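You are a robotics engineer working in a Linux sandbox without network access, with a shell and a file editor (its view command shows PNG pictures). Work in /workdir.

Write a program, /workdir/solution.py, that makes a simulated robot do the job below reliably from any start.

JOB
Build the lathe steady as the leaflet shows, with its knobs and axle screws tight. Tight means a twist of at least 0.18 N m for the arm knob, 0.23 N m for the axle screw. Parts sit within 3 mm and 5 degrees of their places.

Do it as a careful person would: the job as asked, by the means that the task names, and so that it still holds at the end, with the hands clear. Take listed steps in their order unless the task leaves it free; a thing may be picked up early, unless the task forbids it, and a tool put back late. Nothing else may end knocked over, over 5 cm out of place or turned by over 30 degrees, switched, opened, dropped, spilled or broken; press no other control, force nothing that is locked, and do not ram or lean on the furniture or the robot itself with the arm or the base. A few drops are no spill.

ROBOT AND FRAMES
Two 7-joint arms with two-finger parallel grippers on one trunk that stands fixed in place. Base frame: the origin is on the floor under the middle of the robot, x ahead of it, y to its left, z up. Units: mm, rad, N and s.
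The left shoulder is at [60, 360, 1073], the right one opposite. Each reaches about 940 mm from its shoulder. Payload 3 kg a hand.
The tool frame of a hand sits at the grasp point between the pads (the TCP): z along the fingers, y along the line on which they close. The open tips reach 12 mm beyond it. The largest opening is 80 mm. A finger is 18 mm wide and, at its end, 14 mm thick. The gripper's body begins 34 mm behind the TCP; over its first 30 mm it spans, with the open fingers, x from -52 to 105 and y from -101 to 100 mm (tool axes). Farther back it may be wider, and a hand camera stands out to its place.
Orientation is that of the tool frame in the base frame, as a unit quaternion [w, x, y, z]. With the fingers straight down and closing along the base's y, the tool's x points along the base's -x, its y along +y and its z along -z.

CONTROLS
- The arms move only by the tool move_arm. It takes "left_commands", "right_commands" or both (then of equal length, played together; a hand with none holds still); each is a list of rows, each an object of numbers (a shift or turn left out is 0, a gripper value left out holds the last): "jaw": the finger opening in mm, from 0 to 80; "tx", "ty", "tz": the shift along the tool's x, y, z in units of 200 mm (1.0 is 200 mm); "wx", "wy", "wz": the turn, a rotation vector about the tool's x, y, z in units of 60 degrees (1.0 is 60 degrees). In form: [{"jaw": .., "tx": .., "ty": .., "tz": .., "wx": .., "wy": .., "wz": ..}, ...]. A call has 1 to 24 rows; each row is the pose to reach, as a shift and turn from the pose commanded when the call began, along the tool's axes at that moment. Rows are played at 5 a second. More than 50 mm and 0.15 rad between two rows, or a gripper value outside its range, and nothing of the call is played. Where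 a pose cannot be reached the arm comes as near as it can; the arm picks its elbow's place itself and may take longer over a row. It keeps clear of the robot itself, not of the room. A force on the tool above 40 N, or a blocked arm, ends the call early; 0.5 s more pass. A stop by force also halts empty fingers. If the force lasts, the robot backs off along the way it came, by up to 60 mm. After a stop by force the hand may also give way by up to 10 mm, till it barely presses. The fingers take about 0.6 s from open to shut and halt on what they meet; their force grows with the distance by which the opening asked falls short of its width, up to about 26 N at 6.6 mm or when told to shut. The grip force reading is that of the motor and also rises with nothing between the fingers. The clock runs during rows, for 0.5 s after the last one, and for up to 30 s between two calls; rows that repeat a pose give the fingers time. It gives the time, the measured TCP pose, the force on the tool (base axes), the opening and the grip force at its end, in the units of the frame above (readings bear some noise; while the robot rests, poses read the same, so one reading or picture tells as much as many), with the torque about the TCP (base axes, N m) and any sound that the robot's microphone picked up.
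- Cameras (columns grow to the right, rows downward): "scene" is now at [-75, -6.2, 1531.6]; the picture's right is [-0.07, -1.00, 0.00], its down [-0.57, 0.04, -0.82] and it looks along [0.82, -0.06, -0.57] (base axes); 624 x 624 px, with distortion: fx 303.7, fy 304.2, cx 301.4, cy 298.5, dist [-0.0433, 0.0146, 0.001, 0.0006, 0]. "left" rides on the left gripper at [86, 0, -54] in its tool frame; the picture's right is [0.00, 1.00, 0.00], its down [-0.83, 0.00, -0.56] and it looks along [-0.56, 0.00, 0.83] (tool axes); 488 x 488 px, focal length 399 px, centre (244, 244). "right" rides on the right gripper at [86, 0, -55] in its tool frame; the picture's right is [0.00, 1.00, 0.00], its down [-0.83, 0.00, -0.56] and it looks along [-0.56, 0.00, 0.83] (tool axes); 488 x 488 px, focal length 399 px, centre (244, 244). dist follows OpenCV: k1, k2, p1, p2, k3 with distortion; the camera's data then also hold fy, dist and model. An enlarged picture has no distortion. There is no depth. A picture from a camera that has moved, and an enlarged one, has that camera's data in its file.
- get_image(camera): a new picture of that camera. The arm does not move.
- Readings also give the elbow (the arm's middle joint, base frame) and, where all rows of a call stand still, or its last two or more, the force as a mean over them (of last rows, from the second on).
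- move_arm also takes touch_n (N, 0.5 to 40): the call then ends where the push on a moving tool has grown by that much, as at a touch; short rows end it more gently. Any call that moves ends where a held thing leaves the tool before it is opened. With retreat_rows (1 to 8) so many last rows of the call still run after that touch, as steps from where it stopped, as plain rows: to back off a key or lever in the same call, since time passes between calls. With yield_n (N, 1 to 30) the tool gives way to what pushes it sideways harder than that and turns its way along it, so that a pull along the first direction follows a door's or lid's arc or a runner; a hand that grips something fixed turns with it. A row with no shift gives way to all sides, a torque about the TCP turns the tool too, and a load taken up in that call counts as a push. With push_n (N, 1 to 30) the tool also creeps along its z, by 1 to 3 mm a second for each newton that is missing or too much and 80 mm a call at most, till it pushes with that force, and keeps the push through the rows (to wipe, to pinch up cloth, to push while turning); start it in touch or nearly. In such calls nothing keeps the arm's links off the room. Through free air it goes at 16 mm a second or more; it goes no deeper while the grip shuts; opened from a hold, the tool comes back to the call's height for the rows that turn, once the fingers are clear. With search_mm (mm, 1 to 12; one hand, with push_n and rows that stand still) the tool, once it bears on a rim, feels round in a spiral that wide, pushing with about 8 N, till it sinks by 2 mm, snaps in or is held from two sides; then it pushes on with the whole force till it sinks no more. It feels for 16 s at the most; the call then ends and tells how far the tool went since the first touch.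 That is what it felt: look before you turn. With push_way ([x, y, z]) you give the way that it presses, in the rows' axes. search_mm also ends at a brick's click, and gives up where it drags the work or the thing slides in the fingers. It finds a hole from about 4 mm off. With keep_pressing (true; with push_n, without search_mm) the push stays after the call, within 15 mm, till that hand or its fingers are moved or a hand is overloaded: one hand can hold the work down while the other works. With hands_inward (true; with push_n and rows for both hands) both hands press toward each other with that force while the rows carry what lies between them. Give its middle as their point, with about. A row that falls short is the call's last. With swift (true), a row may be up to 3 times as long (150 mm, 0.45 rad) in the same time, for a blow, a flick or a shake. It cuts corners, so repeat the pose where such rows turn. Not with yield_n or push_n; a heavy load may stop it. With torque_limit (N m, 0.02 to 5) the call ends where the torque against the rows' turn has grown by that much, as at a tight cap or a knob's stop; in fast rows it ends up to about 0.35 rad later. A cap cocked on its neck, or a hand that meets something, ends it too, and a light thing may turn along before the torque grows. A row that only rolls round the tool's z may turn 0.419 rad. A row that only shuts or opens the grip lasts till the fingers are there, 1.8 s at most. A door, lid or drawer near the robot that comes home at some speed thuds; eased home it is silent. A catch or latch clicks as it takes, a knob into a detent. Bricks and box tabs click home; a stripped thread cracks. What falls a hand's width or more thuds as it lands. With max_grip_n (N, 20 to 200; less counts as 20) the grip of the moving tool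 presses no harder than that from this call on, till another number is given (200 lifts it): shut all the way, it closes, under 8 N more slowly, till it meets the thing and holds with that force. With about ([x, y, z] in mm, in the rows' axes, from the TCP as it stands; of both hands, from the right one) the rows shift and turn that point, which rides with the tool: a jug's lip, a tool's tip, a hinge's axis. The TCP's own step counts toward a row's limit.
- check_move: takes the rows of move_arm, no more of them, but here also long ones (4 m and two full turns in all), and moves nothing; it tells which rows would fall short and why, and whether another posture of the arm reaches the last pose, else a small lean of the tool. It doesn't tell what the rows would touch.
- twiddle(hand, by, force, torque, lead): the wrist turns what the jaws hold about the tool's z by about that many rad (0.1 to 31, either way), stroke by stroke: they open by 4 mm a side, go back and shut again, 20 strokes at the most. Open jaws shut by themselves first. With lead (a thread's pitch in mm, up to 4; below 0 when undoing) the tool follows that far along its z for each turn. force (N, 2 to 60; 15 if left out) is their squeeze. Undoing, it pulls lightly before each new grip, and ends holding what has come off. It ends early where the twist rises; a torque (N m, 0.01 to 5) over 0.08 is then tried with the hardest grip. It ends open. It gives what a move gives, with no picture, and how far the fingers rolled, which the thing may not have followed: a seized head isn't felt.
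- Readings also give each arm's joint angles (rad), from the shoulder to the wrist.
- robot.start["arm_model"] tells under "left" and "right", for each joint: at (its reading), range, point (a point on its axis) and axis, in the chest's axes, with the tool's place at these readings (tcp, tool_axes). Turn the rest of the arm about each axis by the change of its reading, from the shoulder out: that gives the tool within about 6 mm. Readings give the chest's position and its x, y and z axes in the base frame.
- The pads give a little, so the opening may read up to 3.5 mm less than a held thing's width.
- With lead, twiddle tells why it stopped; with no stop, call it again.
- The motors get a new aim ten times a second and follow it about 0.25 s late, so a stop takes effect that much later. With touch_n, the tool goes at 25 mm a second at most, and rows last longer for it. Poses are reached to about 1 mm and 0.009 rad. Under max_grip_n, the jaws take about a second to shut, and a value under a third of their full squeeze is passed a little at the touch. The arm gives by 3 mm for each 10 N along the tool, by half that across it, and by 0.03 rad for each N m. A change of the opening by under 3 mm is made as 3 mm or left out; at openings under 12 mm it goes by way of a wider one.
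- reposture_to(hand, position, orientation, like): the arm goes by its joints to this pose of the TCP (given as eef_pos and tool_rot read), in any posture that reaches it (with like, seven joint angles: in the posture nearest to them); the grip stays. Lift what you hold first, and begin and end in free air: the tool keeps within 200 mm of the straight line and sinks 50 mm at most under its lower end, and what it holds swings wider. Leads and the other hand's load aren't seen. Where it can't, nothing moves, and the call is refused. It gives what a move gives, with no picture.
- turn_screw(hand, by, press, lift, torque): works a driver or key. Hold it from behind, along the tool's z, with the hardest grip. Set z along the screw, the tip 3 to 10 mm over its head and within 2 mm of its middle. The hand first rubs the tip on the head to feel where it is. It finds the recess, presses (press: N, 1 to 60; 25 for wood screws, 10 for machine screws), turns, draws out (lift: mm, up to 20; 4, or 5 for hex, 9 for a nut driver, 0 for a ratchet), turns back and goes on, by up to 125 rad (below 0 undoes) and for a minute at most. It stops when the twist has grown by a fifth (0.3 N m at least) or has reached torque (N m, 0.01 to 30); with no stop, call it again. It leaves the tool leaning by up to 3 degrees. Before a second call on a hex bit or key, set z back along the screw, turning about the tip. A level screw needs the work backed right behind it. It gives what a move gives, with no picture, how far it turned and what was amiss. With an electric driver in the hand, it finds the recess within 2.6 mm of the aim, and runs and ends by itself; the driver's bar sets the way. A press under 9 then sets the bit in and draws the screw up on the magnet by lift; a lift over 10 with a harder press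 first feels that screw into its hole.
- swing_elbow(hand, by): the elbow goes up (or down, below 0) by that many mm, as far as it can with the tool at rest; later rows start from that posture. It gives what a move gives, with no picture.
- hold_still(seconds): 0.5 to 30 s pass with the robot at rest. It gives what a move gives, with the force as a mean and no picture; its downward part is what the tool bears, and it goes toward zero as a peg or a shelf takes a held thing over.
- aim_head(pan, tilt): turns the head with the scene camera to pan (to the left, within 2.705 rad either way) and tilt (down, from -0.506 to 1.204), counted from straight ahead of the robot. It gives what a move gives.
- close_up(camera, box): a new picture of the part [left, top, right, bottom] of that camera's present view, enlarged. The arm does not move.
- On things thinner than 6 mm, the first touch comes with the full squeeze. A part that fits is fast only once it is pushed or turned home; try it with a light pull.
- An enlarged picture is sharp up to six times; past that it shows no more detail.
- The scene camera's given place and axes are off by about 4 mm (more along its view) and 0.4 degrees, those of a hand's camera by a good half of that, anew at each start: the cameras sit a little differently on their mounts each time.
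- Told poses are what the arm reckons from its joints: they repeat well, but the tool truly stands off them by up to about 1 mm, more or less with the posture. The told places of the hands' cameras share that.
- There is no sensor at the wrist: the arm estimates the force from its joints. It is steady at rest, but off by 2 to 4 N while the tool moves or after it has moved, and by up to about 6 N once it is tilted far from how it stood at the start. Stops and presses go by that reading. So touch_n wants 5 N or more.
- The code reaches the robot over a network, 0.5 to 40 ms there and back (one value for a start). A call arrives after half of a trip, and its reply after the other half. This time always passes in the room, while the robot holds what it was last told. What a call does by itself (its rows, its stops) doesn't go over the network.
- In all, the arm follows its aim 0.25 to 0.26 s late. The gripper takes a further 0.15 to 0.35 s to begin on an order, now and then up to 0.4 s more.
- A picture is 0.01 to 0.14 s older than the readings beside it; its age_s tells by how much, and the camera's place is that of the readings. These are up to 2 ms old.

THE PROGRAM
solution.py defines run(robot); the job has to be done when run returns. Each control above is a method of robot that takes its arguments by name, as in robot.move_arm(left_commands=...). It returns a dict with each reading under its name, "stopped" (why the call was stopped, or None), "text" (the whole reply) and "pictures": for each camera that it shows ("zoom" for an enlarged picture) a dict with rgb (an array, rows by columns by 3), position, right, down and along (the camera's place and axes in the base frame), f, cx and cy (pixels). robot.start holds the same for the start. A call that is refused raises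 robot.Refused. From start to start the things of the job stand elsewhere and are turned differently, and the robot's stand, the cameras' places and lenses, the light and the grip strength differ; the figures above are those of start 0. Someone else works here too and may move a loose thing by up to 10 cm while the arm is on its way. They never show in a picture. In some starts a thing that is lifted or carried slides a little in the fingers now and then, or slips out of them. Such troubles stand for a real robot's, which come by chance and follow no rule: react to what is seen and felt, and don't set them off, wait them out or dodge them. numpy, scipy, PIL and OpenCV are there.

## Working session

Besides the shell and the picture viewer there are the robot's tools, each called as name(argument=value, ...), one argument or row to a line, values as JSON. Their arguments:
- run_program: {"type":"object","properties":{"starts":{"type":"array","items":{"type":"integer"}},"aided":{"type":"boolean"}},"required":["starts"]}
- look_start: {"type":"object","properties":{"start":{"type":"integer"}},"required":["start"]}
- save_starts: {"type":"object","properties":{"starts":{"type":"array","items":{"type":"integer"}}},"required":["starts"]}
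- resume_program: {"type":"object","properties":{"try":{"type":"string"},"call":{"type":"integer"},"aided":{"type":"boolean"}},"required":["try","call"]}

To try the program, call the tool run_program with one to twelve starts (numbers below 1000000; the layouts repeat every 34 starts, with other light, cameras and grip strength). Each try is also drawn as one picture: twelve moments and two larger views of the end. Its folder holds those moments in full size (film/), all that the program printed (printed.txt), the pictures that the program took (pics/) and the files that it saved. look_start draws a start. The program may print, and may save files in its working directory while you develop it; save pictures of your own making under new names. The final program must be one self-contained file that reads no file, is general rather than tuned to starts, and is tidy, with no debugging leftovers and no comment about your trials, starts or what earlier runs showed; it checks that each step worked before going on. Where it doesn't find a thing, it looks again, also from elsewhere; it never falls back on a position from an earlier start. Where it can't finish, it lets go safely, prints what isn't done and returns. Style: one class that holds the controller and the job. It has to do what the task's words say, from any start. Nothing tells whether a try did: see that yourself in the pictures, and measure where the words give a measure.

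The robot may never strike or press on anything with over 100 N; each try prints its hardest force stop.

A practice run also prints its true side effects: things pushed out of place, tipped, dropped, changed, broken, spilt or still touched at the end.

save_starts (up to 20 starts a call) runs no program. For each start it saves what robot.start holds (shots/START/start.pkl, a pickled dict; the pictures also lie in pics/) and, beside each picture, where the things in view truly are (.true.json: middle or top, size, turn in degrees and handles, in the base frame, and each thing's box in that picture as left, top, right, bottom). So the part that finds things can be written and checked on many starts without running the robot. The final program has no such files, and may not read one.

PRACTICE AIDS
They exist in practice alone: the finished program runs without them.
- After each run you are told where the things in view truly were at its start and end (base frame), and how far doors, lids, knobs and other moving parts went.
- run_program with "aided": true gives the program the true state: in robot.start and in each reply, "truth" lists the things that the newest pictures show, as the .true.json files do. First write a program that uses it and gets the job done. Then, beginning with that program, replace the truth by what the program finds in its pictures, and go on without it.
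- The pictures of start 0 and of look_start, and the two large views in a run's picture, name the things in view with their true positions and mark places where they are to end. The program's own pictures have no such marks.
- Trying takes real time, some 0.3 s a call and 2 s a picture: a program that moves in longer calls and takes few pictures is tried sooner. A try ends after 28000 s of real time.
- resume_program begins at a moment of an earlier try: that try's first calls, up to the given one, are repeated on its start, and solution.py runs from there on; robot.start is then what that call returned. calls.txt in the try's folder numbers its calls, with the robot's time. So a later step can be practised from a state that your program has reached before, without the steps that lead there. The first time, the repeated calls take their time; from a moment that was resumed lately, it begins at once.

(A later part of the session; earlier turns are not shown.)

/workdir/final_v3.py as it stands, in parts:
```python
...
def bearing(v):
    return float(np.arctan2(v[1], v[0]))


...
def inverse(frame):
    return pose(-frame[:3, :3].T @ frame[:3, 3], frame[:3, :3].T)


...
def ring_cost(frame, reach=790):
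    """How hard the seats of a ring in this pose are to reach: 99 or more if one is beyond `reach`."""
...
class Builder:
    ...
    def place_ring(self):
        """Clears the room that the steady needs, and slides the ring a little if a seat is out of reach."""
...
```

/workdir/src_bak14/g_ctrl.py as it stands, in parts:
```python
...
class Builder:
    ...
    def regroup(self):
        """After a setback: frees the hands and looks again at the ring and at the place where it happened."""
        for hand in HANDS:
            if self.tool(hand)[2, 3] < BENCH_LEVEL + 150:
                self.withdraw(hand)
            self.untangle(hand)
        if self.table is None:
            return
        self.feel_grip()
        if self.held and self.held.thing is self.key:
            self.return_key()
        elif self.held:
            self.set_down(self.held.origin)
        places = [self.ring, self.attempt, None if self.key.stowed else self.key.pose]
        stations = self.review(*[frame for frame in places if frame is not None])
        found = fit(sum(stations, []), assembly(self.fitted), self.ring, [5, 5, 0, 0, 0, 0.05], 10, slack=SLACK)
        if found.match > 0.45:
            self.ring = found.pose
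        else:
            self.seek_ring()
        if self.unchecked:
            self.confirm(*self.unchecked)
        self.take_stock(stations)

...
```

View /workdir/runs/041_start800/film.png

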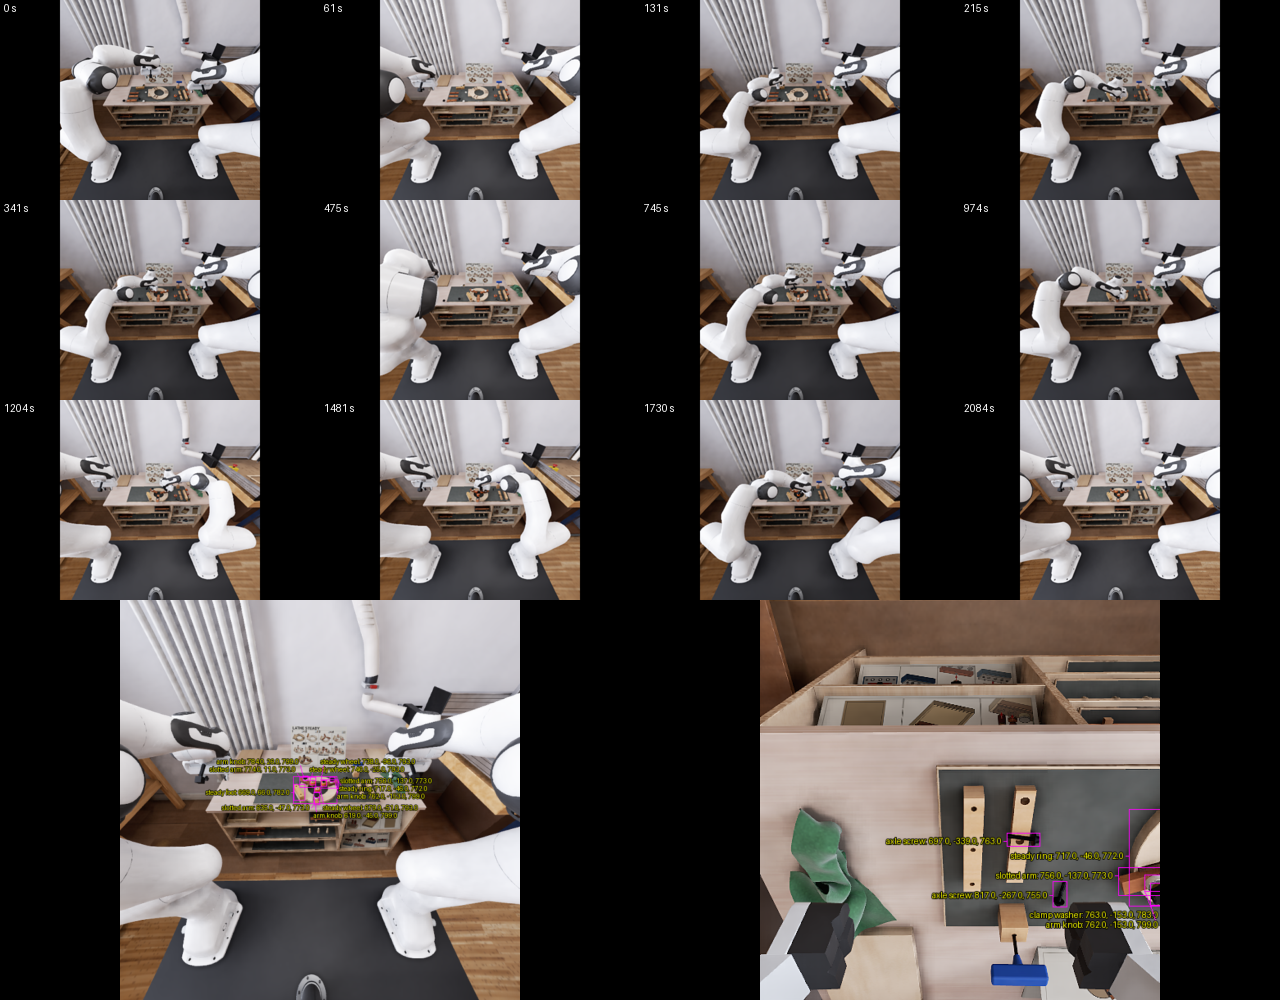

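```bash
cd /workdir; grep -n "could not be brought" -B42 -A6 final_v3.py | cut -c1-170; grep -n "def slide_ring" -A32 final_v3.py | cut -c1-170; awk '$1>=835 && $1<=900' runs/041_start800/log.txt | cut -c1-170 | head -40
```

```text
2349-
2350-    # ------------------------------------------------------------ the job
2351-
2352-    def standing_in(self, solids):
2353-        """The loose parts that reach into some solids."""
2354-        mask = build_up(np.zeros(MAP_SIZE, np.float32), solids)
2355-        return [thing for thing in self.loose if height_at(mask, apply(thing.pose, MODELS[thing.kind].skin)).any()]
2356-
2357-    def hemmed_in(self, ring):
2358-        """The loose parts that would be hard to take beside the finished steady."""
2359-        parts = [Bag(kind=kind, pose=ring @ seat_of(kind, index, {}))
2360-                 for kind in ORDER for index in range(COUNTS[kind])]
2361-        room = margins(build_up(self.bench, solids_of([Bag(kind="ring", pose=ring), *parts])))
2362-        return [thing for thing in self.standing_in(self.reserved(ring))
2363-                if self.pick_cost(thing, grips(thing.kind, True), room) > 8]
2364-
2365-    def ring_goal(self):
2366-        """The best pose for the ring, with the solids that it passes on the way there."""
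2367-        fixed, choices = build_up(self.bench, solids_of([self.key])), []
2368-        for cost, goal in ring_places(self.ring, self.home, self.board)[:80]:
2369-            lane = [placed(blend(self.ring, goal, share), solid) for share in (0, 0.33, 0.67, 1) for solid in RING_LANE]
2370-            if fixed[build_up(np.zeros(MAP_SIZE, np.float32), lane) > 0].max() < self.board[2, 3] + 1:
2371-                choices.append(Bag(cost=cost + 0.7 * len(self.standing_in(lane)), goal=goal, lane=lane))
2372-        if not choices:
2373-            raise RuntimeError("the ring has no room to move")
2374-        return cheapest(choices).goal, cheapest(choices).lane
2375-
2376-    def place_ring(self):
2377-        """Clears the room that the steady needs, and slides the ring a little if a seat is out of reach."""
2378-        for _ in range(12):
2379-            goal, lane = (self.ring, []) if ring_cost(self.ring, 798) < 99 else self.ring_goal()
2380-            blockers = self.standing_in(lane) + (self.hemmed_in(goal) if len(self.fitted) < 2 else [])
2381-            plans = (self.plan_clearing(thing, lane + self.reserved(goal)) for thing in blockers)
2382-            plan = next(filter(None, plans), None)
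2383-            if plan:
2384-                self.shift(plan)
2385-            elif not lane:
2386-                return
2387-            elif self.standing_in(lane):
2388-                raise RuntimeError("a part is in the ring's way")
2389-            else:
2390-                self.slide_ring(goal)
2391:        raise RuntimeError("the ring could not be brought within reach")
2392-
2393-    def slide_ring(self, goal):
2394-        """Draws the ring over the mat to a pose, gripping it by its band."""
2395-        def ways(hand, ring):
2396-            _, *around = solids_of([*self.steady(ring), *self.loose, self.key])
2397-            return stances(hand, ring[None], choices, margins(build_up(self.bench, around)), 0.0, self.bias)
2393:    def slide_ring(self, goal):
2394-        """Draws the ring over the mat to a pose, gripping it by its band."""
2395-        def ways(hand, ring):
2396-            _, *around = solids_of([*self.steady(ring), *self.loose, self.key])
2397-            return stances(hand, ring[None], choices, margins(build_up(self.bench, around)), 0.0, self.bias)
2398-
2399-        choices = ring_grips()
2400-        plan = cheapest(plan for hand in HANDS for plan in pairings(ways(hand, self.ring), ways(hand, goal)))
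2401-        if not plan:
2402-            raise RuntimeError("the ring cannot be gripped")
2403-        stance, hand, self.attempt = plan.pick, plan.pick.hand, plan.pick.tool
2404-        self.travel(hand, shifted(stance.tool, UP * HOVER), stance.opening)
2405-        self.see_ring(hand)
2406-        self.seize(Bag(kind="ring"), stance, self.ring @ stance.grip.tool)
2407-        start, self.held = self.ring, None
2408-        way = [blend(start, goal, share) @ stance.grip.tool for share in np.linspace(0, 1, 16)[1:]]
2409-        stopped = self.play(hand, way, touch_n=25)
2410-        end = self.tool(hand) @ stance.grip.part
2411-        self.ring = level_pose(np.r_[end[:2, 3], start[2, 3]], bearing(end[:3, 0]))
2412-        self.set_jaw(hand, stance.opening)
2413-        self.withdraw(hand)
2414-        self.see_ring(hand)
2415-        if stopped:
2416-            raise RuntimeError("the ring met something")
2417-
2418-    def regroup(self):
2419-        """After a setback: frees the hands and looks again at the ring and at the place where it happened."""
2420-        for hand in HANDS:
2421-            if self.tool(hand)[2, 3] < BENCH_LEVEL + 150:
2422-                self.withdraw(hand)
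2423-            self.untangle(hand)
2424-        if self.table is None:
2425-            return
 835 1538.8   lower left off [0.15 0.43 0.03] rot 0.3 F [0.6, -0.9, 0.6] str 670
 836 1541.4   shut 56.6
 840 1549.2   fit sight_ring d [ 2.79 -3.83  0.02] r [-3.3] match 0.70/445 of 27 70 71 35 27
 840 1549.2  >slide_ring [719.  -51.5 749. ] tilt0.0>0 yaw-63.4
 842 1554.3   fit sight_ring d [-0.13 -0.11  0.03] r [-0.1] match 0.71/558 of 71 71 42 39 37
 845 1562.2   lower left off [ 0.05 -0.02 -0.12] rot 0.3 F [1.7, -0.8, 1.3] str 673
 846 1563.9   shut 56.6
 850 1571.0   fit sight_ring d [ 1.99 -3.44  0.01] r [-3.4] match 0.70/464 of 23 70 69 27 36
 850 1571.0  >slide_ring [719.  -51.5 749. ] tilt0.0>0 yaw-63.4
 852 1576.0   fit sight_ring d [ 0.42 -0.22 -0.  ] r [-0.1] match 0.67/528 of 67 67 36 39 36
 855 1584.2   lower left off [ 0.23 -0.3   0.37] rot 0.3 F [-0.1, 0.0, 0.5] str 673
 856 1586.0   shut 56.6
 860 1593.1   fit sight_ring d [ 2.76 -3.33  0.02] r [-2.8] match 0.67/424 of 27 67 68 27 27
 860 1593.1  >slide_ring [719.  -51.5 749. ] tilt0.0>0 yaw-63.4
 862 1598.3   fit sight_ring d [-0.17 -0.05  0.01] r [-0.] match 0.67/553 of 66 66 42 46 35
 865 1606.3   lower left off [-0.19 -0.71  0.13] rot 0.4 F [0.6, -0.9, 2.2] str 673
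 866 1608.2   shut 56.6
 870 1615.3   fit sight_ring d [ 2.85 -3.64  0.01] r [-3.4] match 0.69/418 of 25 68 64 31 33
 870 1615.3  >slide_ring [719.  -51.5 749. ] tilt0.0>0 yaw-63.4
 872 1620.5   fit sight_ring d [-0.3  -0.06  0.01] r [-0.1] match 0.64/577 of 63 63 35 48 36
 875 1628.8   lower left off [ 0.06  0.51 -0.09] rot 0.3 F [0.7, -1.2, 0.7] str 673
 876 1630.7   shut 56.6
 880 1637.7   fit sight_ring d [ 1.91 -3.89  0.01] r [-3.2] match 0.66/479 of 26 66 68 33 36
 880 1637.7  >slide_ring [719.  -51.5 749. ] tilt0.0>0 yaw-63.4
 882 1642.7   fit sight_ring d [ 0.77 -0.34  0.02] r [-0.2] match 0.61/517 of 61 61 49 37 34
 885 1650.6   lower left off [ 0.12  0.23 -0.02] rot 0.1 F [-0.4, 0.7, 0.8] str 673
 886 1652.5   shut 56.6
 890 1659.5   fit sight_ring d [ 2.91 -3.98  0.01] r [-3.4] match 0.70/441 of 25 69 65 32 35
 890 1659.5  >slide_ring [719.  -51.5 749. ] tilt0.0>0 yaw-63.4
 892 1664.7   fit sight_ring d [-0.17  0.07  0.01] r [-0.] match 0.64/553 of 63 63 35 46 34
 895 1672.9   lower left off [ 0.18  0.07 -0.14] rot 0.5 F [0.2, -1.6, 0.1] str 673
 896 1674.8   shut 56.2
 900 1681.8   fit sight_ring d [ 1.44 -3.45  0.  ] r [-3.1] match 0.70/475 of 30 69 68 33 31
 900 1681.8  >slide_ring [719.  -51.5 749. ] tilt0.0>0 yaw-63.4
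```

```bash
cd /workdir; python3 - <<'E'
s = open('final_v3.py').read()
old = '''        for _ in range(12):
            goal, lane = (self.ring, []) if ring_cost(self.ring, 798) < 99 else self.ring_goal()
'''
new = '''        for attempt in range(12):
            goal, lane = (self.ring, []) if ring_cost(self.ring, 798) < 99 else self.ring_goal()
            rest = inverse(self.ring) @ goal
            if attempt > 1 and np.linalg.norm(rest[:3, 3]) < 8 and abs(bearing(rest[:3, 0])) < 0.09:
                goal, lane = self.ring, []  # near enough: the ring may not follow so short a slide
'''
assert s.count(old) == 1
open('final_v4.py', 'w').write(s.replace(old, new))
E
timeout 40 python3 - <<'E'
import runpy, numpy as np
g = runpy.run_path('/workdir/final_v4.py'); B, lp = g['Builder'], g['level_pose']
G = B.place_ring.__globals__
goal = lp(np.array([719, -51.5, 749.]), np.radians(-63.4))
print('real cost at stuck pose', g['ring_cost'](lp(np.array([716.5, -47.5, 749.]), np.radians(-66.6)), 798), 'at goal', g['ring_cost'](goal, 798))
def case(name, ring, moves):
    class S:
        fitted = [0] * 5; slides = 0
        def ring_goal(s): return goal, ['lane']
        def standing_in(s, l): return []
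        def slide_ring(s, to):
            s.slides += 1
            if moves: s.ring = to
    s = S(); s.ring = ring
    try: B.place_ring(s); r = 'returned'
    except RuntimeError as e: r = repr(e)
    print(name, r, s.slides)
G['ring_cost'] = lambda ring, z: 0 if np.allclose(ring, goal) else 999
case('short slide that does not take', lp(np.array([716.5, -47.5, 749.]), np.radians(-66.6)), False)
case('normal first slide', lp(np.array([755, -50, 749.]), np.radians(-90)), True)
case('long slide that does not take', lp(np.array([755, -50, 749.]), np.radians(-90)), False)
case('in place', goal, True)
E
diff final_v3.py final_v4.py
```

```text
real cost at stuck pose 5.714172731659117 at goal 5.3487756038692025
short slide that does not take returned 2
normal first slide returned 1
long slide that does not take RuntimeError('the ring could not be brought within reach') 12
in place returned 0
2378c2378
<         for _ in range(12):
---
>         for attempt in range(12):
2379a2380,2382
>             rest = inverse(self.ring) @ goal
>             if attempt > 1 and np.linalg.norm(rest[:3, 3]) < 8 and abs(bearing(rest[:3, 0])) < 0.09:
>                 goal, lane = self.ring, []  # near enough: the ring may not follow so short a slide
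```

```bash
cd /workdir; pkill -u agent -f "sleep 600"; cp final_v4.py solution.py; cmp solution.py final_v4.py && python3 -c "
import runpy; g = runpy.run_path('solution.py'); print(callable(g['run']))"; grep -cE "open\(|truth|_Cut|_STOP|pickle" solution.py; tail -14 solution.py
```

```text
True
0
        return ([f"{kind} {index + 1} is not mounted" for kind, index in wanted if (kind, index) not in self.fitted]
                + [f"{kind} {index + 1} is not tight" for kind, index in self.fitted
                   if kind in THREAD_START and (kind, index) not in self.tight]
                + ["the key is not in its block"] * bool(self.key and not self.key.stowed))


def run(robot):
    builder = Builder(robot)
    for stage in (builder.build, builder.wind_up):
        try:
            stage()
        except (*SETBACKS, robot.Refused) as trouble:
            print("Giving up:", trouble)
    print("Not done: " + "; ".join(builder.undone()) if builder.undone() else "The lathe steady is built.")
```

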